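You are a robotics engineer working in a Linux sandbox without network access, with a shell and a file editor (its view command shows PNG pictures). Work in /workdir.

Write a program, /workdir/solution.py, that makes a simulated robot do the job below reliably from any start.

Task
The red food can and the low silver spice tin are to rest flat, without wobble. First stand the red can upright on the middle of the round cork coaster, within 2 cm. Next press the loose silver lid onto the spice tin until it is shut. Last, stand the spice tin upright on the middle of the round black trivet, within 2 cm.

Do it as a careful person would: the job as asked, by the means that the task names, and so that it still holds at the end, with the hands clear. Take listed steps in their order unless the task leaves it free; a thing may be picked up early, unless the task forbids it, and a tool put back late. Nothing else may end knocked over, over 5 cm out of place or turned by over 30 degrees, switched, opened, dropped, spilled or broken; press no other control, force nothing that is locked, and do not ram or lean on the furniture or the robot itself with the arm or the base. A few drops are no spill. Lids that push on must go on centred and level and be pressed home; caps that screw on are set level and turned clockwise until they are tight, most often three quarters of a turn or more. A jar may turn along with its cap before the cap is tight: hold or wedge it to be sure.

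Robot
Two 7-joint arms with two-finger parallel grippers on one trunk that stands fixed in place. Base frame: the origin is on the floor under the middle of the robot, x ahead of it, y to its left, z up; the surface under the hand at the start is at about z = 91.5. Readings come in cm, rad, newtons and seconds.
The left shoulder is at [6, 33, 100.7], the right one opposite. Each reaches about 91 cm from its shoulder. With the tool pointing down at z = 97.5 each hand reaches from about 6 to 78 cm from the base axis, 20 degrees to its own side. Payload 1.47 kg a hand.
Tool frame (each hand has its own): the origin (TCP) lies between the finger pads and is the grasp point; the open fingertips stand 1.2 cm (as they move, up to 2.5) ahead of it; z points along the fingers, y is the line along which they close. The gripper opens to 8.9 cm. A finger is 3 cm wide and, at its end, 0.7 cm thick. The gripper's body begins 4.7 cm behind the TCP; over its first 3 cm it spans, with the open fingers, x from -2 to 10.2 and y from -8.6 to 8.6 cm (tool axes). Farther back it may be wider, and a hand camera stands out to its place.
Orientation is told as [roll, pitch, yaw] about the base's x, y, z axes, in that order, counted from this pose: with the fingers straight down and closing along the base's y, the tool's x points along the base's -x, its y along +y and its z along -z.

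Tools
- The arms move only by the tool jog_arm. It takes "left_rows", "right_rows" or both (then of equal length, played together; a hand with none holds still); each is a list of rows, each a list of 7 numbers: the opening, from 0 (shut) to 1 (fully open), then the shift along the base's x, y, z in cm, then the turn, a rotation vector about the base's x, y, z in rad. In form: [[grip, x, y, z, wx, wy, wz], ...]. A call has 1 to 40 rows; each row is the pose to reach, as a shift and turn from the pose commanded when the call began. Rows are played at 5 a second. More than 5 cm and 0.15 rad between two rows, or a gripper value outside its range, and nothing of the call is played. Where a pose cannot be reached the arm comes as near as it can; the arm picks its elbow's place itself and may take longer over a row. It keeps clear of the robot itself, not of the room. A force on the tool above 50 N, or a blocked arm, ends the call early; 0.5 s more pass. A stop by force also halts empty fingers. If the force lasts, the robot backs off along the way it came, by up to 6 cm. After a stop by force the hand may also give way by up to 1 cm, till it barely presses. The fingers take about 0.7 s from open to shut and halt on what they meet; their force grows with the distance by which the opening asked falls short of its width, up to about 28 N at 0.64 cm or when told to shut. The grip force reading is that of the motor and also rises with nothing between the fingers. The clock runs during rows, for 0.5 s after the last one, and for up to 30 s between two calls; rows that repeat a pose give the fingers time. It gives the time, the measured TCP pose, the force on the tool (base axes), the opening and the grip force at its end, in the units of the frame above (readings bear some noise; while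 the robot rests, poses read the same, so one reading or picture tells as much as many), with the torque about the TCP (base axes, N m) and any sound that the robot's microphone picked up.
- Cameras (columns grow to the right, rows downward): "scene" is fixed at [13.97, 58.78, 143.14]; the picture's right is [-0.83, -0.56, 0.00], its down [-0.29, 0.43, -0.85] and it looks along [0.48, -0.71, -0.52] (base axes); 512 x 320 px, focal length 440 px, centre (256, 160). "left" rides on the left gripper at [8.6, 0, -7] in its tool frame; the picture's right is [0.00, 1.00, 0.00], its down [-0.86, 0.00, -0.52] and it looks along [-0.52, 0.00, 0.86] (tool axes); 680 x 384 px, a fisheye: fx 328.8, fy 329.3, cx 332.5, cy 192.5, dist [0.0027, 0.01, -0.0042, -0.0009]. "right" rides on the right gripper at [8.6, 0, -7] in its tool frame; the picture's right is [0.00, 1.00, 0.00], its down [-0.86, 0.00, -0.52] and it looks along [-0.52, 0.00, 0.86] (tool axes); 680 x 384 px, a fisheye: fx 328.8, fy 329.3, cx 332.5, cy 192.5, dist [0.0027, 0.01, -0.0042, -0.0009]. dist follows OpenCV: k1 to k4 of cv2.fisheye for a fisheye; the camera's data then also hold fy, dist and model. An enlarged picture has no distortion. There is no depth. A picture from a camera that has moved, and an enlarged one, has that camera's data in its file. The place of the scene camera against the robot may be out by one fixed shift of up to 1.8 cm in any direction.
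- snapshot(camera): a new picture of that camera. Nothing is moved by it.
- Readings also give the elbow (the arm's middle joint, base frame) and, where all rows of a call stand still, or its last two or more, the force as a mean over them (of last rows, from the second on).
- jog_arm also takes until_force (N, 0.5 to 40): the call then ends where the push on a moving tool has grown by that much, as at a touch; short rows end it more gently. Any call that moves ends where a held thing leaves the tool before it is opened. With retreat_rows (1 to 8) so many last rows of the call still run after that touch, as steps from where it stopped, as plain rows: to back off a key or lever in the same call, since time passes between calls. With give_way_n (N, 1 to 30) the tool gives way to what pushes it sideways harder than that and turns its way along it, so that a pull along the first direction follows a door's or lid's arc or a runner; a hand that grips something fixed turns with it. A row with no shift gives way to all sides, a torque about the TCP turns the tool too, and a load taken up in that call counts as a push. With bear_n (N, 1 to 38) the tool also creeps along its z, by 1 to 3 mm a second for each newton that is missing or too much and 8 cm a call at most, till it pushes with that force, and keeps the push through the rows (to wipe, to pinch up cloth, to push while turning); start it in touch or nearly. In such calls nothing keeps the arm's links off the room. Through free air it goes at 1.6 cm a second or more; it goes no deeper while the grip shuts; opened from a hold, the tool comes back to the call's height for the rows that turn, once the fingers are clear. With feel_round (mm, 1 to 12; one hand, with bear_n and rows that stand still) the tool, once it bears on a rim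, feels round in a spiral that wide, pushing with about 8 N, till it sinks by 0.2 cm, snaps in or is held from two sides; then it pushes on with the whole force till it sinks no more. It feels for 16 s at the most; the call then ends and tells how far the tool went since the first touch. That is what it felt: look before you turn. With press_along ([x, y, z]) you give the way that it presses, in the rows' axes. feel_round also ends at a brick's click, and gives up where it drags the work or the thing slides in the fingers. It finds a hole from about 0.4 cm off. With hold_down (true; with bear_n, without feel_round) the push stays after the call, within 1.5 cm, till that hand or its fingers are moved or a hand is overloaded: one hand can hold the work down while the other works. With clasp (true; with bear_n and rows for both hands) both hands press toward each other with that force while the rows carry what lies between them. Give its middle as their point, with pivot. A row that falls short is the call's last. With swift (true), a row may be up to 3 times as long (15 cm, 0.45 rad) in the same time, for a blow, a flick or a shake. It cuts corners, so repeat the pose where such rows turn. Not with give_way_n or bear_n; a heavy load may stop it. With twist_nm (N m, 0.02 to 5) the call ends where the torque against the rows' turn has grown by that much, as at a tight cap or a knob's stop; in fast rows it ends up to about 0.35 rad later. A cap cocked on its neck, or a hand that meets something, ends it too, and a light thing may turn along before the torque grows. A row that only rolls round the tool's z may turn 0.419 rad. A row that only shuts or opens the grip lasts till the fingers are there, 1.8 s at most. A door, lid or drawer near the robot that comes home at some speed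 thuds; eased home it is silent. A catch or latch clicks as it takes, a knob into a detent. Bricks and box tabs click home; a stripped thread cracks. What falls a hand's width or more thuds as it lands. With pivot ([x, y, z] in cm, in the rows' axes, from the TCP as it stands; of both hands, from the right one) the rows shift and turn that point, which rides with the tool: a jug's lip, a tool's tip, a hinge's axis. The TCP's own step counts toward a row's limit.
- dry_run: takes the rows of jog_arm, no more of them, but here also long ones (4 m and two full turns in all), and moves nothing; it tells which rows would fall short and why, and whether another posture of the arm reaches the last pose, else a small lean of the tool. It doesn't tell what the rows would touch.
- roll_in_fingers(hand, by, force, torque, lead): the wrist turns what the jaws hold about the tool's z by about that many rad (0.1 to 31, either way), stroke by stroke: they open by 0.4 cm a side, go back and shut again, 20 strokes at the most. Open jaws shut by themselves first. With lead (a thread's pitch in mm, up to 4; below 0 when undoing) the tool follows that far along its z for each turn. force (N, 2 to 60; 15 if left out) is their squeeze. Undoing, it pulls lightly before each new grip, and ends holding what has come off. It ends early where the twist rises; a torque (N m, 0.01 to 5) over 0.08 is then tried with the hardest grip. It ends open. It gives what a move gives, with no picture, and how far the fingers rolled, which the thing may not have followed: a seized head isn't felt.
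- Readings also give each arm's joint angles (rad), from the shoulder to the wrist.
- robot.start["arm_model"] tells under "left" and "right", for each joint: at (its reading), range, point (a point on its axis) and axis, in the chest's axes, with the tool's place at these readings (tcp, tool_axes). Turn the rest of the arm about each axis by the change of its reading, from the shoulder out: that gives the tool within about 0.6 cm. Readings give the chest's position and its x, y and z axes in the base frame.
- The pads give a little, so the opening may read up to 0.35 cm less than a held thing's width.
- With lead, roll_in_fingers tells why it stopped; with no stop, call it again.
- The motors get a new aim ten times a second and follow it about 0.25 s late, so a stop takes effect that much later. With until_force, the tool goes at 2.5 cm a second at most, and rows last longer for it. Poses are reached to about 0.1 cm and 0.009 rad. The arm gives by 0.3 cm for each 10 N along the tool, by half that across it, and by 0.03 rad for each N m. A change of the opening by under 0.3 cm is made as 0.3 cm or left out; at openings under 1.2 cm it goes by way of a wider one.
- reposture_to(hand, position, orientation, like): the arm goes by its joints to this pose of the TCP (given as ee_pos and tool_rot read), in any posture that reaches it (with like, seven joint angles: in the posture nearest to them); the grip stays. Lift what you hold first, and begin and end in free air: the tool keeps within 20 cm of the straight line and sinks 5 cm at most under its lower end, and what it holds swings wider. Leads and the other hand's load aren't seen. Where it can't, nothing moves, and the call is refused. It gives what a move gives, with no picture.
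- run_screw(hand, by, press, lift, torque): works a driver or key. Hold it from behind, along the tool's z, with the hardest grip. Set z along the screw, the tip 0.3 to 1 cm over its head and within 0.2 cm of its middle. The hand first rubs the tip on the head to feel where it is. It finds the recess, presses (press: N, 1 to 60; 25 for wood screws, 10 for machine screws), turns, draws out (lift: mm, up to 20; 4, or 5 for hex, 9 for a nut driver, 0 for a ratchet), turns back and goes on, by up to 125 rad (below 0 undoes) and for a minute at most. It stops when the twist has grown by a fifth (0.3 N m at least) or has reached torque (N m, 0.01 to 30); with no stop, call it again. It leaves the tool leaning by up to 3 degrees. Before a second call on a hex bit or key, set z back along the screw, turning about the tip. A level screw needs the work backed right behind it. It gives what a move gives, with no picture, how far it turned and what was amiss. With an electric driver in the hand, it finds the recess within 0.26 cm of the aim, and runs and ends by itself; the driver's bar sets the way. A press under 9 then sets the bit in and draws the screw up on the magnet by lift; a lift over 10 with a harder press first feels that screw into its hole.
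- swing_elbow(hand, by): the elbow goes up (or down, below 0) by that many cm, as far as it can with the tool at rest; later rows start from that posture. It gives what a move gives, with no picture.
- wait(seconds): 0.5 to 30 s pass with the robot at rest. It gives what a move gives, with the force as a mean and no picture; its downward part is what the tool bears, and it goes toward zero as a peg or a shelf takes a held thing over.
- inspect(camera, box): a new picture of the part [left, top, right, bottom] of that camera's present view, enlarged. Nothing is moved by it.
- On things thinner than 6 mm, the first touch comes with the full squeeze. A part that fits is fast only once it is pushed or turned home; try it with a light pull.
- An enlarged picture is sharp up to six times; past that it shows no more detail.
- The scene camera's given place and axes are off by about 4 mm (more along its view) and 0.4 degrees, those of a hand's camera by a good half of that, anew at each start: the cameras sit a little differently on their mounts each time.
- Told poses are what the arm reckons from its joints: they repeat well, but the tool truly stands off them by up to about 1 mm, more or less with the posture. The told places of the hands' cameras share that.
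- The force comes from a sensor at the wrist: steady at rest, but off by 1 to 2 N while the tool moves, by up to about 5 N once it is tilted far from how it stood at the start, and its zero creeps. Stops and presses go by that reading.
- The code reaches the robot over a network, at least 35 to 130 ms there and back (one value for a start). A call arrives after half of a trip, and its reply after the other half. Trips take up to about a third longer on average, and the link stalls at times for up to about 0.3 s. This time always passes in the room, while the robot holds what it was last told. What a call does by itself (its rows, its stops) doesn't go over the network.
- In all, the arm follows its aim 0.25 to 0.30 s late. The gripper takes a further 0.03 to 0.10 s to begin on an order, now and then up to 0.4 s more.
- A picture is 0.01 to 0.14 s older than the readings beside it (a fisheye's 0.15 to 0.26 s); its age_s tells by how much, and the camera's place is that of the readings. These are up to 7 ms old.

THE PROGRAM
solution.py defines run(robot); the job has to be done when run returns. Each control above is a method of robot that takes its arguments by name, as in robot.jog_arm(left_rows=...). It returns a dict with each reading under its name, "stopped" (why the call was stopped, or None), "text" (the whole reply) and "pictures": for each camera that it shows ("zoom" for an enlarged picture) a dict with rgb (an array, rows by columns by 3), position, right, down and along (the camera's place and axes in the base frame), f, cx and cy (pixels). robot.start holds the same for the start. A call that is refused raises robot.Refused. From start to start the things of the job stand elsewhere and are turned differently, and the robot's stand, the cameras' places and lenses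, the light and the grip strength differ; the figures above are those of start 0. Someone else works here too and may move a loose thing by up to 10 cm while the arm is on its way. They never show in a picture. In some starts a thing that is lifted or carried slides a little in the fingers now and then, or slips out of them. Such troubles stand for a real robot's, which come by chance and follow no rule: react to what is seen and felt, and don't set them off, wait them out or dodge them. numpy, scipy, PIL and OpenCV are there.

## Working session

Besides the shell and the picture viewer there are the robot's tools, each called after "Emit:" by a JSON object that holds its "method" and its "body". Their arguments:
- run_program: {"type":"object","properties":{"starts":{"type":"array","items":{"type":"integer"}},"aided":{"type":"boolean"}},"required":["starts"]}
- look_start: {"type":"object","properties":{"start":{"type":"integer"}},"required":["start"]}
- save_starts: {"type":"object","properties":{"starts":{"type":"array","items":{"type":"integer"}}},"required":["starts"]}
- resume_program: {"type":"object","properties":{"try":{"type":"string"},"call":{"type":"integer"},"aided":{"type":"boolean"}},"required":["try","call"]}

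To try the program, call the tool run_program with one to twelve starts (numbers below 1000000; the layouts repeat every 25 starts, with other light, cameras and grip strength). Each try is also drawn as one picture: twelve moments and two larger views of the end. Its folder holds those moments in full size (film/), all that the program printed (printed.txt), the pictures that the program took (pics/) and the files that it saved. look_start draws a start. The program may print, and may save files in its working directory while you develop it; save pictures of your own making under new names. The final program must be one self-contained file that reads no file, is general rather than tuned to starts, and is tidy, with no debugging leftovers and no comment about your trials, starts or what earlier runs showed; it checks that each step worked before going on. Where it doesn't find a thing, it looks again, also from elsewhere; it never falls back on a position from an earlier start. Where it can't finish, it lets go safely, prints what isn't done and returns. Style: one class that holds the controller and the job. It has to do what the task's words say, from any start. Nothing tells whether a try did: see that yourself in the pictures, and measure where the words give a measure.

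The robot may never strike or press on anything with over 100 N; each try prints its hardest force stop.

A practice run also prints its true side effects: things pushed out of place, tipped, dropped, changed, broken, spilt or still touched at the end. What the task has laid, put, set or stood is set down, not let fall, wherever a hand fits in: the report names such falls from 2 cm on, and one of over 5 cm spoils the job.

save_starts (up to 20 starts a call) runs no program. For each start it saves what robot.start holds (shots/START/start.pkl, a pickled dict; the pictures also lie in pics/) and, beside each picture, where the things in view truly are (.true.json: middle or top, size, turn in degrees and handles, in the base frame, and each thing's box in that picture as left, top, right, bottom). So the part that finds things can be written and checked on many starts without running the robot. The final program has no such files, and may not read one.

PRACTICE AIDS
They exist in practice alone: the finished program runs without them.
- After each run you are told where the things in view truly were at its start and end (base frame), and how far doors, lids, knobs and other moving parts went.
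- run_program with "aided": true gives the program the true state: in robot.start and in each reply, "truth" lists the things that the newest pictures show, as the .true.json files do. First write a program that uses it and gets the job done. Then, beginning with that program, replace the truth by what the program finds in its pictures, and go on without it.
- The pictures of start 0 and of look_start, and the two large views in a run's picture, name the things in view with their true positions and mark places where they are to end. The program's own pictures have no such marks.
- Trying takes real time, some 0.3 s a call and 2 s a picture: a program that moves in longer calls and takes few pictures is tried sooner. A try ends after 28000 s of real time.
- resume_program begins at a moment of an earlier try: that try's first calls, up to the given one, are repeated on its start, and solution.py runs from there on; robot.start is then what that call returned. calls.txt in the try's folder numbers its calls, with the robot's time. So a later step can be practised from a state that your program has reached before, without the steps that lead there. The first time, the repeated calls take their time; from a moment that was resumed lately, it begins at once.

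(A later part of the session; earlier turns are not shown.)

```bash
cd /workdir && ls -la . dev && cat dev/mk.sh && wc -l dev/final.py && sed -n 1,380p dev/final.py
```

```text
.:
total 100
drwxr-xr-x  8 agent agent  4096 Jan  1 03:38 .
drwxr-xr-x 22 root  root   4096 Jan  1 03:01 ..
drwxr-xr-x  2 agent agent  4096 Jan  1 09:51 dev
-rw-r--r--  1 agent agent   360 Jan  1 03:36 mont.py
drwxr-xr-x  2 agent agent  4096 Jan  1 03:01 pics
drwxr-xr-x 73 agent agent  4096 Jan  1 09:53 runs
drwxr-xr-x 42 agent agent  4096 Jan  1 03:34 shots
-rw-r--r--  1 agent agent 59939 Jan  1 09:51 solution.py
drwxr-xr-x  3 agent agent  4096 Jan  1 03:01 start0
-rw-r--r--  1 agent agent   710 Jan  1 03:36 tab.py
drwxr-xr-x  2 agent agent  4096 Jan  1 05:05 v

dev:
total 1188
drwxr-xr-x 2 agent agent   4096 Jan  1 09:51 .
drwxr-xr-x 8 agent agent   4096 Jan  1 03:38 ..
-rw-r--r-- 1 agent agent   9069 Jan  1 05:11 M.pkl
-rw-r--r-- 1 agent agent  19531 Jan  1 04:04 aided1.py
-rw-r--r-- 1 agent agent   4881 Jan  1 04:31 cal.pkl
-rw-r--r-- 1 agent agent    618 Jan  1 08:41 dbg.py
-rw-r--r-- 1 agent agent   2328 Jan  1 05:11 ev.py
-rw-r--r-- 1 agent agent  52617 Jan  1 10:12 final.py
-rw-r--r-- 1 agent agent  47903 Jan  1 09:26 final_v1.py
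-rw-r--r-- 1 agent agent   1470 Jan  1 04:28 fing0.py
-rw-r--r-- 1 agent agent    593 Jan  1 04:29 fing1.py
-rw-r--r-- 1 agent agent   4503 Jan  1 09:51 inject.py
-rwxr-xr-x 1 agent agent    322 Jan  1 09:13 lg.sh
-rw-r--r-- 1 agent agent   2280 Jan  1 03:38 lib0.py
-rw-r--r-- 1 agent agent   3583 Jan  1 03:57 lib1.py
-rwxr-xr-x 1 agent agent    239 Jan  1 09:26 mk.sh
-rw-r--r-- 1 agent agent   1546 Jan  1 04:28 per0.py
-rw-r--r-- 1 agent agent   4864 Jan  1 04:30 per1.py
-rw-r--r-- 1 agent agent   1566 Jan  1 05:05 per2.py
-rw-r--r-- 1 agent agent   2841 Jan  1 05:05 per3.py
-rw-r--r-- 1 agent agent   2445 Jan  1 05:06 per4.py
-rw-r--r-- 1 agent agent   2796 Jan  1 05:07 per5.py
-rw-r--r-- 1 agent agent 873234 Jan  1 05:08 rec.pkl
-rw-r--r-- 1 agent agent  37226 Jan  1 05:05 rows.pkl
-rw-r--r-- 1 agent agent   3021 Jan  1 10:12 shim.py
-rw-r--r-- 1 agent agent    819 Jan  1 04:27 show.py
-rw-r--r-- 1 agent agent    747 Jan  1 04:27 slide.py
-rw-r--r-- 1 agent agent   1286 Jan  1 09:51 summ.py
-rw-r--r-- 1 agent agent   1158 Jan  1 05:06 t1.py
-rw-r--r-- 1 agent agent   1289 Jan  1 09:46 t10.py
-rw-r--r-- 1 agent agent   1231 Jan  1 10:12 t11.py
-rw-r--r-- 1 agent agent    641 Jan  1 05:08 t2.py
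-rw-r--r-- 1 agent agent   1272 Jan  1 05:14 t3.py
-rw-r--r-- 1 agent agent   1107 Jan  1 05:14 t4.py
-rw-r--r-- 1 agent agent   2552 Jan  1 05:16 t5.py
-rw-r--r-- 1 agent agent   1152 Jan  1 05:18 t6.py
-rw-r--r-- 1 agent agent   2177 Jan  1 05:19 t7.py
-rw-r--r-- 1 agent agent    867 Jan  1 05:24 t8.py
-rw-r--r-- 1 agent agent    547 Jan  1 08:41 t9.py
-rw-r--r-- 1 agent agent  12782 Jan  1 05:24 vis.py
#!/bin/bash
cd /workdir
if [ -z "$1" ]; then cat dev/final.py dev/shim.py > solution.py; else (cat dev/final.py dev/shim.py; sed "s/@MODE@/$1/" dev/inject.py) > solution.py; fi
python3 -c "import ast;ast.parse(open('solution.py').read())"
1051 dev/final.py
"""Stand the can on the coaster, press the lid onto the spice tin, and stand the tin on the trivet.

The things are found by their round rims in the pictures of the hand cameras. A thing is looked at again
just before it is touched, watched while it is carried, and seen in its place before the job goes on.

Lengths are in cm in the base frame. Every thing is an upright cylinder, and its place is the middle of its top.
A pose of a hand is (x, y, z, yaw, lean); the lean tips the fingers toward the side of the hand's camera.
"""
from types import SimpleNamespace

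import cv2
import numpy as np
from scipy.ndimage import gaussian_filter, gaussian_filter1d, maximum_filter
from scipy.optimize import least_squares
from scipy.spatial import ConvexHull
from scipy.spatial.transform import Rotation

COUNTER = 91.5
UP = np.array([0.0, 0.0, 1.0])
HANDS = ("left", "right")
SIDE = {"left": 1, "right": -1}

RADIUS = {"can": 3.75, "coaster": 5.0, "tin": 4.0, "lid": 4.2, "lidded tin": 4.2, "trivet": 9.0, "dish": 5.1}
HEIGHT = {"can": 11.0, "coaster": 0.8, "tin": 4.6, "lid": 1.2, "lidded tin": 4.9, "trivet": 1.8, "dish": 5.2}
RIM = {"can": 3.74, "coaster": 5.0, "tin": 3.86, "lid": 4.06, "lidded tin": 4.06, "trivet": 9.0, "dish": 5.0}
RECESS = {"can": 0.4, "trivet": 0.5}  # how far below the top its edges lie on average
GRIP_DEPTH = {"can": 2.8, "tin": 2.2, "lid": 0.0, "lidded tin": 2.5}
BASES = ("coaster", "trivet")
SEATED = 5.0  # top of the loose lid above the tin's foot
RIM_BIAS = 0.06  # the tin's rim looks this much farther from the camera than the lid's

# The hand in its tool frame: camera, fingers (y counts from the pad's face) and outline.
CAMERA_AT = np.array([8.6, 0.0, -7.1])
CAMERA_AXES = np.array([[0, 1, 0], [-0.856, 0, -0.517], [-0.517, 0, 0.856]]).T
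OPEN_WIDTH = 8.88
FINGER_BODY = np.array([(x, y, z) for x in (-1.7, 1.7)
                        for y, z in ((-0.1, 1.4), (1, 1.4), (1.3, -2.3), (3, -3), (-0.1, -2.5))])
FINGER_EDGES = (  # from, to, outward direction, samples
    ((0.96, 0, 1.03), (-1.24, 0, 1.03), (0, 0, 1), 12),
    ((-1.42, 0, 0.7), (-1.42, 0, -2.0), (-1, 0, 0), 12),
    ((1.41, 0.35, 1.16), (1.41, 0.7, 1.16), (0, 0, 1), 4),
    ((1.41, 0.85, 1.0), (1.41, 0.85, -0.1), (0, 1, 0), 6),
    ((1.41, 0.94, -0.6), (1.41, 0.94, -2.2), (0, 1, 0), 8))
OUTLINE = np.array(
    [(x, side * y, z) for y, z in ((5.2, 1.3), (5.6, -0.7), (6.1, -2.7), (7.2, -3.7), (8.6, -4.7), (8.6, -7.7))
     for side in (-1, 1) for x in (-1.6, 0, 1.6)]
    + [(x, y, -4.7) for x in (-2, 2, 6, 8, 10.5) for y in (-2.5, 0, 2.5)]
    + [(x, y, -5.5) for x in (-2, 2) for y in (-6, 6)] + [(12, y, -7.5) for y in (-2.5, 2.5)]
    + [(4.4 * np.cos(a), 5.6 * np.sin(a), z) for z in (-8, -12, -16, -21) for a in np.arange(8) * np.pi / 4])
WRIST_BEHIND, WRIST_OFFSET, ARM_LENGTH = 24.7, 7.6, 64.8
LEANS = (0.0, 0.2, 0.35, 0.5, 0.62, 0.75)

# Poses around a shoulder: (distance, bearing toward the hand's own side, height above the counter, lean).
PARKED = (30, 0.35, 28, 0.0)
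LOOKOUTS = (((48, -0.45, 29, 0.72), (45, 0.3, 29, 0.72), PARKED),
            ((36, 0.7, 29, 0.5), (52, 0.0, 22, 0.6), (36, -0.6, 29, 0.4), PARKED))
HOVER = COUNTER + 14.5  # empty fingers pass over all the things at this height
ASIDE = 4.5  # the held lid waits this far from the tin, so that the camera sees both
GOES = 8


def ramp(value, zero, one):
    return np.clip((value - zero) / (one - zero), 0, 1)


def apart(a, b):
    return np.hypot(a[0] - b[0], a[1] - b[1])


def circle(count, first=0.0):
    angle = first + np.arange(count) * 2 * np.pi / count
    return np.c_[np.cos(angle), np.sin(angle), np.zeros(count)]


def disc(inner, outer, count=400):
    """Points spread evenly over a level ring or disc."""
    k = np.arange(count)
    radius = np.sqrt(inner ** 2 + (outer ** 2 - inner ** 2) * (k + 0.5) / count)
    return np.c_[radius * np.cos(2.4 * k), radius * np.sin(2.4 * k), np.zeros(count)]


def tool_axes(pose):
    c, s, cl, sl = np.cos(pose[3]), np.sin(pose[3]), np.cos(pose[4]), np.sin(pose[4])
    return np.array([[-c * cl, -s, -c * sl], [-s * cl, c, -s * sl], [sl, 0.0, -cl]])


def shifted(pose, by):
    return np.r_[pose[:3] + by, pose[3:]]


def backed(pose, height):
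    """The pose drawn back along the fingers to this height."""
    along = tool_axes(pose)[:, 2]
    return shifted(pose, along * (height - pose[2]) / along[2])


def grasp_pose(kind, top, yaw, lean):
    """Where the hand holds a thing, with the fingertips clear of what it stands on."""
    lowest = top[2] - HEIGHT[kind] + 0.45 + 1.5 * np.sin(lean) + 1.2 * np.cos(lean)
    pose = np.r_[top[:2], max(top[2] - GRIP_DEPTH[kind], lowest), yaw, lean]
    if kind == "lid":
        pose[:2] -= 1.5 * np.sin(lean) * np.array([np.cos(yaw), np.sin(yaw)])
    return pose


def resampled(poses, step, turn):
    """Even steps along a chain of poses, without its first."""
    poses = np.array(poses)
    change = np.diff(poses, axis=0)
    size = np.maximum(np.linalg.norm(change[:, :3], axis=1) / step, np.linalg.norm(change[:, 3:], axis=1) / turn)
    way = np.r_[0, np.cumsum(size + 1e-6)]
    stops = np.linspace(0, way[-1], int(np.ceil(way[-1])) + 1)[1:]
    return list(np.stack([np.interp(stops, way, column) for column in poses.T], 1))


def to_pixels(lens, rays):
    """Fisheye projection of rays given in the camera's axes."""
    off_axis = np.hypot(rays[..., 0], rays[..., 1]) + 1e-9
    angle = np.arctan2(off_axis, rays[..., 2])
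    scale = angle * np.polyval([*lens["dist"][::-1], 1], angle ** 2) / off_axis
    return rays[..., :2] * scale[..., None] * [lens["f"], lens["fy"]] + [lens["cx"], lens["cy"]]


def project(view, points):
    return to_pixels(view.lens, (points - view.origin) @ view.axes)


def sample(image, pixels):
    grid = np.float32(pixels).reshape(-1, pixels.shape[-2], 2)
    values = cv2.remap(image, grid, None, cv2.INTER_LINEAR, borderMode=cv2.BORDER_REPLICATE)
    return values.reshape(pixels.shape[:-1] + image.shape[2:])


def calibrate(pictures):
    """Shift and turn of a camera on its mount, from the outline of the open fingers in its pictures."""
    grey = np.mean([picture["rgb"] for picture in pictures], (0, 3), np.float32)
    points, tangents, outward = map(np.array, zip(*[
        ((point + [0, OPEN_WIDTH / 2, 0]) * mirror, np.subtract(b, a) * mirror, np.multiply(out, mirror))
        for a, b, out, count in FINGER_EDGES for mirror in ([1, 1, 1], [1, -1, 1])
        for point in np.linspace(a, b, count)]))

    def seen(at, mount=np.zeros(6)):
        turn = Rotation.from_rotvec(mount[3:]).as_matrix()
        return to_pixels(pictures[0], (at - CAMERA_AT - mount[:3]) @ CAMERA_AXES @ turn)

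    normals = (seen(points + 0.01 * tangents) - seen(points))[:, ::-1] * [1, -1]
    normals *= ((seen(points + 0.1 * outward) - seen(points)) * normals).sum(1, keepdims=True)
    normals /= np.linalg.norm(normals, axis=1, keepdims=True)

    def rise(image, pixels, half):
        return sample(image, pixels + half * normals) - sample(image, pixels - half * normals)

    shifts = np.mgrid[-1:1.01:0.08, -1:1.01:0.08, -1:1.01:0.08].reshape(3, -1).T
    rises = rise(cv2.GaussianBlur(np.log(grey + 5), (0, 0), 1.0), seen(points - shifts[:, None]), 2.0)
    mount = np.r_[shifts[np.clip(rises, -0.3, 0.4).mean(1).argmax()], 0, 0, 0]
    across = np.arange(-4, 4.01, 0.1)
    spread = np.repeat([0.5, 0.003], 3)
    for _ in range(2):
        pixels = seen(points, mount)
        strength = gaussian_filter1d(rise(grey, pixels + across[:, None, None] * normals, 0.7), 5, axis=0)
        edge = pixels + across[strength.argmax(0), None] * normals
        mount = least_squares(lambda m: np.r_[2 * ((seen(points, m) - edge) * normals).sum(1), m / spread],
                              mount, loss="soft_l1", x_scale=spread).x
    return mount


def make_view(shot, mount):
    """A hand camera's picture with its corrected pose and a mask of what the fingers leave free."""
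    told = np.c_[shot.picture["right"], shot.picture["down"], shot.picture["along"]]
    tool = told @ CAMERA_AXES.T
    colour = np.log(shot.picture["rgb"].astype(np.float32) + 12)
    view = SimpleNamespace(lens=shot.picture, colour=colour, grey=colour.mean(2),
                           origin=shot.tcp + tool @ (CAMERA_AT + mount[:3]),
                           axes=told @ Rotation.from_rotvec(mount[3:]).as_matrix(),
                           free=np.pad(np.ones(np.subtract(colour.shape[:2], 4), np.float32), 2))
    for side in (-1, 1):
        corners = project(view, shot.tcp + ((FINGER_BODY + [0, shot.width / 2, 0]) * [1, side, 1]) @ tool.T)
        corners = np.vstack([corners, corners + [0, len(colour)]])
        cv2.fillConvexPoly(view.free, cv2.convexHull(corners.astype(np.int32)), 0)
    return view


def in_sight(view, points, blockers):
    """Which points are in the picture and behind neither a finger nor one of the blockers (kind: place)."""
    clear = sample(view.free, project(view, points)) > 0.99
    rays = points - view.origin
    flat = rays[..., :2]
    for kind, top in blockers.items():
        centre = top - view.origin
        enters, leaves = (np.minimum(z / rays[..., 2], 1) for z in (centre[2], centre[2] - HEIGHT[kind]))
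        nearest = np.clip(flat @ centre[:2] / ((flat ** 2).sum(-1) + 1e-9), enters, leaves)
        miss = np.linalg.norm(nearest[..., None] * flat - centre[:2], axis=-1)
        clear &= (miss > RADIUS[kind] + 0.25) | (enters >= 1)
    return clear


def ring_map(view, kind, plane, blockers):
    """For each cell of a level grid: how much of a rim around it shows an edge, and how much of it is seen."""
    if kind == "coaster":
        image = cv2.GaussianBlur(view.colour @ np.float32([1.5, 0, -1.5]), (0, 0), 1.3)
    else:
        image = cv2.GaussianBlur(view.grey, (0, 0), 0.8)
    level = sample(image, project(view, plane))
    rays = plane - view.origin
    pixels_per_cm = -view.lens["f"] * rays[..., 2] / (rays ** 2).sum(-1)
    seen = in_sight(view, plane, blockers) * ramp(pixels_per_cm, 2, 6)
    gx, gy = cv2.Sobel(level, -1, 0, 1) / 8, cv2.Sobel(level, -1, 1, 0) / 8
    weight = seen / (gx ** 2 + gy ** 2 + 0.03 ** 2)
    cell = plane[1, 0, 0] - plane[0, 0, 0]
    size = int(RIM[kind] / cell) + 3
    kx, ky = np.mgrid[-size:size + 1, -size:size + 1] * cell
    band = np.exp(-0.5 * ((np.hypot(kx, ky) - RIM[kind]) / 0.2) ** 2)
    band /= band.sum()
    twice = 2 * np.arctan2(ky, kx)

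    def around(values, kernel):
        return cv2.filter2D(np.float32(values), -1, np.float32(kernel), borderType=cv2.BORDER_CONSTANT)

    edges = around((gx ** 2 - gy ** 2) * weight, band * np.cos(twice))
    return edges + around(2 * gx * gy * weight, band * np.sin(twice)), around(seen, band)


def likeness(view, kind, top, blockers):
    """How much the inside of a ring looks like the thing (0 to 1), and the share of it that is seen."""
    inside = disc(0, 0.88 * RIM[kind])
    outside = top + disc(RADIUS[kind] + 1, RADIUS[kind] + 5)
    outside = outside[in_sight(view, outside, blockers)]
    seen = in_sight(view, top + inside, blockers)
    if kind == "tin":  # only where the look goes down to the spice
        rays = top + inside - view.origin
        seen &= np.linalg.norm((inside - 2.2 * rays / rays[:, 2:])[:, :2], axis=1) < 3.4
    if seen.sum() < 12 or len(outside) < 12:
        return 0.0, 0.0
    points = top + inside[seen]
    colour = sample(view.colour, project(view, points)) - np.median(sample(view.colour, project(view, outside)), 0)
    red, green, blue = colour.T
    gx, gy = (sample(view.grey, project(view, points + step)) - sample(view.grey, project(view, points - step))
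              for step in 0.15 * np.eye(3)[:2])
    grain = (gx + 1j * gy) ** 2 / (gx ** 2 + gy ** 2 + 0.05 ** 2)
    if kind == "can":  # rings around its middle
        score = ramp((grain * np.exp(-2j * np.arctan2(inside[seen, 1], inside[seen, 0]))).real.mean(), 0.15, 0.3)
    elif kind == "coaster":  # the colour of cork
        score = ramp(np.mean((red - blue > 0.1) & (abs(red - green - 0.22) < 0.19) & (green - blue < 0.3)), 0.3, 0.7)
    elif kind == "tin":  # dark, and grainy without a direction
        score = ramp(np.mean(colour.mean(1) < -0.2), 0.3, 0.7) * ramp(abs(grain.mean()), 0.5, 0.3)
    elif kind == "trivet":  # colourless parallel bars
        score = ramp(abs(grain.mean()), 0.15, 0.35) * ramp(np.median(red - blue), 0.1, 0.0)
    elif kind in ("lid", "lidded tin"):  # smooth silver
        score = ramp(abs(grain).mean(), 0.7, 0.5) * ramp(np.median(red - blue), -0.02, -0.1)
    else:
        score = 1.0
    return score, seen.mean()


def detect(kind, views, centre, reach, heights, blockers):
    """Places within reach of the centre where the views show such a thing, as (score, place), best first."""
    span = np.arange(-reach - RADIUS[kind] - 1, reach + RADIUS[kind] + 1, 0.25)
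    x, y = np.meshgrid(centre[0] + span, centre[1] + span, indexing="ij")
    allowed = np.maximum(abs(x - centre[0]), abs(y - centre[1])) <= reach
    found = []
    for z in heights:
        plane = np.stack([x, y, np.full_like(x, z - RECESS.get(kind, 0))], -1)
        edges, seen = np.sum([ring_map(view, kind, plane, blockers) for view in views], 0)
        score = np.where(allowed & (seen > 0.3), edges / (seen + 0.25 * np.sqrt(len(views))), 0)
        peaks = (score == maximum_filter(score, 13)) & (score > 0.15)
        for value, top in sorted(zip(score[peaks], plane[peaks]), key=lambda peak: -peak[0])[:12]:
            like, share = np.array([likeness(view, kind, top, blockers) for view in views]).T
            found.append((value * (like @ share + 0.004) / (share.sum() + 0.01), np.r_[top[:2], z]))
    return sorted(found, key=lambda item: -item[0])


def fit_rim(view, kind, top, blockers):
    """Fit a circle to a top rim at a given height: its middle, its apparent size as a factor, and its support."""
    spokes = circle(360)
    model = np.c_[spokes[:, :2], np.ones(360)]
    across = np.arange(-45, 46) * 0.02

    def response(ring):
        middle = top + np.r_[ring[:2], 0]
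        points = middle + (RIM[kind] + ring[2] + across)[:, None, None] * spokes
        profile = gaussian_filter1d(sample(view.grey, project(view, points)), 1.5, axis=1, mode="wrap")
        if kind == "tin":  # a bright line
            edge = -120 * gaussian_filter1d(profile, 3.5, axis=0, order=2)
        else:  # a step from bright to dark
            edge = -20 * gaussian_filter1d(profile, 2.5, axis=0, order=1)
        seen = in_sight(view, points[45], blockers)
        return np.tanh(np.maximum(edge, 0)) * seen, seen.sum()

    rings = np.mgrid[-0.52:0.53:0.04, -0.52:0.53:0.04, -0.12:0.13:0.04].reshape(3, -1).T
    rows = np.clip(np.rint(45 + rings @ model[::3].T / 0.02).astype(int), 0, 90)
    ring = rings[response(np.zeros(3))[0][rows, np.arange(0, 360, 3)].sum(1).argmax()]
    edge, seen = response(ring)
    peak = across[38 + edge[38:53].argmax(0)]
    weight = edge[38:53].max(0) * (abs(peak) < 0.13)
    change = least_squares(lambda c: weight * (model @ c - peak) / 0.03, np.zeros(3), loss="cauchy").x
    support = np.sum((abs(model @ change - peak) < 0.06) & (weight > 0.2)) / max(seen, 150)
    ring = ring + change
    return top + np.r_[ring[:2], 0], 1 + ring[2] / RIM[kind], support


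def in_line(view, point, z):
    """The point at this height that the camera sees in the same direction."""
    ray = point - view.origin
    return view.origin + ray * (z - view.origin[2]) / ray[2]


def measure(view, kind, top, heights, blockers):
    """A thing's exact place and its support (0 to 1); the apparent size picks among the likely heights."""
    for _ in range(3):
        top, size, support = fit_rim(view, kind, top, blockers)
        by_size = view.origin + (top - view.origin) / size
        z = min(heights, key=lambda height: abs(height - by_size[2]))
        fits = abs(z - by_size[2]) < 0.1 + 0.03 * (view.origin[2] - z)
        top = in_line(view, top, z) if fits else by_size
    return np.r_[(top + by_size)[:2] / 2, z if fits else by_size[2]], support


def fit_slanted_lid(views, tin):
    """A lid that lies on the tin or leans on it: the middle of its top, its upward axis and a score (0 to 1)."""
    points = np.vstack([RIM["lid"] * circle(36), disc(0, 0.8 * RIM["lid"], 18)])
    images = []
    for view in views:
        grey = cv2.GaussianBlur(view.grey, (0, 0), 1.5)
        dark = ramp(grey - np.median(grey), -0.4, -0.8)
        images.append(np.dstack([*np.gradient(grey), dark]) * view.free[..., None])

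    def turns(guesses):
        return Rotation.from_rotvec(guesses[:, 3:] @ np.eye(3)[:2]).as_matrix()

    def scores(guesses):
        """Edges along the rim count for a guess, and edges or dark spice inside it count against it."""
        at = guesses[:, None, :3] + points @ turns(guesses).transpose(0, 2, 1)
        total = 0
        for view, image in zip(views, images):
            pixels = project(view, at)
            down, right, dark = np.moveaxis(sample(image, pixels), -1, 0)
            edge = (right + 1j * down) ** 2 / (right ** 2 + down ** 2 + 0.012 ** 2)
            rim = pixels[:, :36] @ [1, 1j]
            along = np.exp(-2j * np.angle(np.roll(rim, 1, 1) - np.roll(rim, -1, 1)))
            total -= (edge[:, :36] * along).real.mean(1) + 0.5 * (abs(edge) + dark)[:, 36:].mean(1)
        return total / len(views)

    way, out, slant = np.mgrid[0:2 * np.pi:0.08, 0:7.5:0.25, 0:1.5:0.1].reshape(3, -1)
    height = np.maximum(COUNTER + RADIUS["lid"] * np.sin(slant) + HEIGHT["lid"] * np.cos(slant),
                        tin[2] + 0.2 + (RADIUS["tin"] - out) * np.tan(slant))
    x, y = np.cos(way), np.sin(way)
    guesses = np.c_[tin[0] + out * x, tin[1] + out * y, height, -slant * y, slant * x][height < tin[2] + 1.6]
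    random = np.random.default_rng(0)
    for spread in (0.3, 0.3, 0.2, 0.2, 0.1, 0.1, 0.05, 0.0):
        best = guesses[np.argsort(-scores(guesses))[:60]]
        steps = spread * random.normal(size=(1800, 5)) * [1, 1, 1, 0.2, 0.2]
        guesses = np.vstack([best, np.repeat(best, 30, 0) + steps])
    return best[0, :3], turns(best)[0, :, 2], scores(best)[0]


def unrolled(view, kind, top):
    """The fine pattern on the rim and the wall of a held thing, and which parts of it are in sight."""
    outward = circle(180, np.arctan2(*(top - view.origin)[1::-1]))
    path = np.arange(-0.64, min(HEIGHT[kind], 6.0), 0.04)[:, None, None]
    points = top + (RIM[kind] + 0.14 + np.minimum(path, 0)) * outward - np.maximum(path, 0) * UP
    grey = sample(view.grey, project(view, points))
    pattern = np.tanh(12 * (gaussian_filter(grey, (1.5, 0.7)) - gaussian_filter(grey, (4, 1.5))))
    facing = (path[..., 0] < 0) | (((view.origin - points) * outward).sum(-1) > 1)
    return pattern, facing & in_sight(view, points, {})


def sinking(view, kind, top, reference):
    """How far below this place a held thing shows its reference pattern, and how well it matches (0 to 1)."""
    best = 0.0, 0.0
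    for depth in np.arange(-0.96, 4.0, 0.08):
        pattern, shown = unrolled(view, kind, top - depth * UP)
        a, b = reference[0][reference[1] & shown], pattern[reference[1] & shown]
        match = a @ b / np.sqrt((a @ a) * (b @ b) + 1e-9)
        if match > best[1]:
            best = depth, match
    return best


class Job:
    """Controller of the two arms, and the job done with it."""
```

```bash
cd /workdir && cat dev/shim.py dev/inject.py dev/summ.py dev/lg.sh
```

```text
# ---- development logging ----
import pickle as _pk, time as _t
_depth = [0]
def _log(*a):
    with open("log.txt", "a") as f:
        print(*a, file=f)
def _fmt(x):
    if isinstance(x, np.ndarray): return str(np.round(x, 2).tolist()) if x.size < 8 else "arr"
    if isinstance(x, SimpleNamespace):
        return "view" if hasattr(x, "grey") else "{" + " ".join(f"{k}={_fmt(v)}" for k, v in vars(x).items() if k not in ("reference", "picture")) + "}"
    if isinstance(x, (tuple, list)): return "(" + ",".join(map(_fmt, x)) + ")" if len(x) < 7 else f"[{len(x)}]"
    if isinstance(x, dict): return "{" + " ".join(f"{k}:{_fmt(v)}" for k, v in x.items()) + "}"
    if isinstance(x, (float, np.floating)): return f"{x:.2f}"
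    return str(x)
def _wrap(name, enter):
    f = getattr(Job, name)
    def g(self, *a, **k):
        if enter: _log(f"{self.now['time']:6.1f}", "  " * _depth[0] + ">", name, *map(_fmt, a))
        _depth[0] += 1
        try: r = f(self, *a, **k)
        finally: _depth[0] -= 1
        extra = ""
        if name in ("look", "survey"): extra = _fmt({n: self.places[n] for n in (self.seen if name == "look" else self.places) if n in self.places})
        if name == "survey": extra += " dishes " + _fmt(self.dishes[:6]) + " mount " + _fmt(self.mount)
        if name == "holds": extra = _fmt(self.load.offset)
        _log(f"{self.now['time']:6.1f}", "  " * _depth[0] + "<", name, *([] if enter else map(_fmt, a)), "=", _fmt(r), extra)
        return r
    setattr(Job, name, g)
for _n in "survey peer visit pick bring set_down let_go stand put_lid_on seat_lid press_lid lay_lid_flat plan_to_free_spot".split(): _wrap(_n, True)
for _n in "look holds find_all plan reach_for".split(): _wrap(_n, False)
def _wrapf(name):
    f = globals()[name]
    def g(*a):
        r = f(*a); _log("      ", "  " * _depth[0] + ".", name, a[1], _fmt(a[2]), "=", _fmt(r)); return r
    globals()[name] = g
_fs = fit_slanted_lid
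def fit_slanted_lid(*a):
    r = _fs(*a); _log("      ", "@ slanted", _fmt(r)); return r
_wrapf("measure"); _wrapf("sinking")
_note = Job.note
def _note2(self, reply):
    if reply["stopped"] or reply.get("heard") or "short" in reply["text"]:
        _log(f"{reply['time']:6.1f}", "  " * _depth[0] + "!", str(reply["stopped"])[:110], reply.get("heard") or "", [l[:100] for l in reply["text"].split("\n") if "short" in l], [(reply[h + "_ee_pos"], reply[h + "_width"]) for h in HANDS if reply[h + "_ee_pos"][2] < 115])
    return _note(self, reply)
Job.note = _note2
_shoot = Job.shoot
_count = [0]
def _shoot2(self, hand, reply=None):
    s = _shoot(self, hand, reply); _count[0] += 1
    _pk.dump(dict(shot=vars(s), mount=self.mount.get(hand), places=dict(self.places), time=self.now["time"], pose=self.pose(hand), load=self.load and (self.load.kind, self.load.offset)), open(f"s{_count[0]:03d}.pkl", "wb"))
    _log(f"{self.now['time']:6.1f}", "  " * _depth[0] + "#", _count[0], hand, _fmt(self.pose(hand)), s.width, self.now[hand + "_wrist_force"])
    return s
Job.shoot = _shoot2


# ---- practice harness: emulated drops and moved things ----
MODE = "@MODE@"
_rng = None
_plan = {}
_init = Job.__init__
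def _init2(self, robot):
    global _rng
    _init(self, robot)
    if _rng is None:
        _rng = np.random.default_rng(int(abs(robot.start["left_ee_pos"][0] * 1000 + robot.start["right_ee_pos"][1] * 77777)))
        self.main = True
        if "drop" in MODE:
            _plan["drop"] = {"can": int(_rng.integers(1, 3)), "tin": int(_rng.integers(1, 4)), "lid": int(_rng.integers(2, 6)), "lidded tin": int(_rng.integers(3, 5))}
        if "lid" in MODE:
            _plan["drop"] = {"lid": int(_rng.choice([4, 4, 5]))}
        if "deaf" in MODE:
            _plan["press"] = str(_rng.choice(["deaf", "weak"]))
        if "move" in MODE:
            _plan["move"] = {k: str(_rng.choice(["visit", "visit", "reach"])) for k in ("can", "tin", "lid", "lidded tin") if _rng.random() < 0.6}
            _plan["shift"] = {k: str(_rng.choice(["visit", "bring"])) for k in ("coaster", "trivet", "tin") if _rng.random() < 0.6}
        _log("PLAN", _plan)
Job.__init__ = _init2
_follow = Job.follow
def _follow2(self, hand, path, step=None, **options):
    todo = _plan.get("drop", {})
    if hasattr(self, "main") and self.load and self.load.kind in todo:
        kind = self.load.kind
        todo[kind] -= 1
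        if todo[kind] == 0:
            del todo[kind]
            path = resampled([self.pose(hand), *path], 0.5, 0.1)
            cut = max(1, int(len(path) * _rng.uniform(0.2, 1.0)))
            _follow(self, hand, path[:cut], step, **options)
            g = self.grip[hand]; self.set_grip(hand, 1.0); self.set_grip(hand, g)
            _log(f"{self.now['time']:6.1f}", "@ DROP", kind, _fmt(self.load_top()), self.now[hand + "_width"], _fmt(self.places))
            return self.gripping(hand) and (cut == len(path) or _follow(self, hand, path[cut:], step, **options))
    return _follow(self, hand, path, step, **options)
Job.follow = _follow2
def _really_move(self, kind, hand):
    helper = Job(self.robot); helper.now = self.now; helper.mount = self.mount; helper.places = dict(self.places); helper.dishes = self.dishes
    back = self.pose(hand)
    _depth[0] += 20
    for _ in range(60):
        spot = np.r_[self.places[kind][:2] + _rng.uniform(6, 10) * circle(1, _rng.uniform(0, 6.3))[0, :2], COUNTER]
        ob = helper.obstacles(kind)
        if (apart(ob.T, spot) - ob[:, 3] - RADIUS[kind]).min() < 1.0 or not self.places["can"][0] - 5 < spot[0] < self.places["can"][0] + 23: continue
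        plan = helper.plan(kind, spot)
        if plan:
            helper.carry(plan); helper.make_room(hand); helper.travel(hand, back); break
    _depth[0] -= 20
    self.now = helper.now
    _log(f"{self.now['time']:6.1f}", "@ MOVED", kind, _fmt(self.places[kind]), "to", _fmt(helper.places.get(kind)))
def _shift(self, kind):
    was = self.places[kind]
    self.places[kind] = was + _rng.uniform(5, 10) * circle(1, _rng.uniform(0, 6.3))[0]
    _log(f"{self.now['time']:6.1f}", "@ SHIFT belief", kind, _fmt(was), "to", _fmt(self.places[kind]))
_visit = Job.visit
def _visit2(self, hand, pose, kind, *also):
    if hasattr(self, "main"):
        if _plan.get("move", {}).get(kind) == "visit":
            del _plan["move"][kind]; _really_move(self, kind, hand)
        elif _plan.get("shift", {}).get(kind) == "visit":
            del _plan["shift"][kind]; was = self.places[kind]; _shift(self, kind); pose = shifted(pose, self.places[kind] - was)
    return _visit(self, hand, pose, kind, *also)
Job.visit = _visit2
_reach = Job.reach_for
def _reach2(self, hand, kind, *a):
    if hasattr(self, "main") and _plan.get("move", {}).get(kind) == "reach":
        del _plan["move"][kind]; _really_move(self, kind, hand)
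    return _reach(self, hand, kind, *a)
Job.reach_for = _reach2
_bring = Job.bring
def _bring2(self, plan):
    if hasattr(self, "main") and _plan.get("shift", {}).get(plan.base) == "bring":
        del _plan["shift"][plan.base]; _shift(self, plan.base)
    return _bring(self, plan)
Job.bring = _bring2
_stay = Job.stay
def _stay2(self, hand, rows, **options):
    if "bear_n" in options and _plan.get("press") == "weak": options["bear_n"] = 5
    r = _stay(self, hand, rows, **options)
    if "bear_n" in options and _plan.get("press") == "deaf": self.snapped = False
    return r
Job.stay = _stay2
_press = Job.press_lid
def _press2(self):
    _press(self)
    if "press" in _plan: _log("      ", "@ PRESS", _plan.pop("press"))
Job.press_lid = _press2
import sys,glob,re
for f in sorted(glob.glob(f'runs/{sys.argv[1]}*/log.txt')):
    L=open(f).read().split('\n'); T='\n'.join(L)
    ev=[]
    for l in L:
        s=l[7:].strip(); t=l[:6].strip()
        if s.startswith('. sinking'):
            m=re.search(r'= \(([-\d.]+),([-\d.]+)\)',s)
            if abs(float(m[1]))>0.4 or float(m[2])<0.3: ev.append(f"sink[{s.split(' [')[0][10:]}]{m[1]},{m[2]}")
        elif re.match(r'< (seat_lid|bring|pick|visit|holds|reach_for|survey|peer).*= False',s): ev.append(t+':'+s.split()[1]+'=F')
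        elif re.match(r'> (peer|lay_lid_flat)',s): ev.append(t+':'+s[2:])
        elif s.startswith("< felt"): ev.append(s[2:])
        elif s.startswith('@'): ev.append('\n   '+t+':'+s.split('{')[0])
        elif s.startswith('!') and 'changed by as much' not in s and 'snap' not in s: ev.append(t+':'+s[:150])
    fa=[re.findall(r'(\w+):\(([\d.]+)',l) for l in L if 'find_all' in l]
    low=min(((float(v),k) for k,v in fa[0]),default=None) if fa else None
    seat=re.findall(r'> seat_lid.*?< seat_lid',T,re.S)
    seats=[[round(float(z),2) for z in re.findall(r'\(\[[-\d.]+, [-\d.]+, ([\d.]+)\]',x)] for x in seat]
    print(f.split('/')[1],'survey',T.count('> survey'),len(fa),low,'picks',T.count('> pick'),'snap',T.count('snap'),'seat',seats,*ev)
#!/bin/bash
# usage: lg.sh run from to
awk -v a=$2 -v b=$3 '{t=substr($0,1,6)+0; if (t>0) c=t; if (c>=a && c<=b) print}' runs/$1/log.txt | sed 's/^\(.\{7\}\) */\1/; s/the force on the tool changed by as much.*\] \[/F [/; s/{cost=[^ ]* //; s/ kind=.*//' | grep -v "< let_go\|< set_down\|< put_lid\|< plan_to" | cut -c1-170
```

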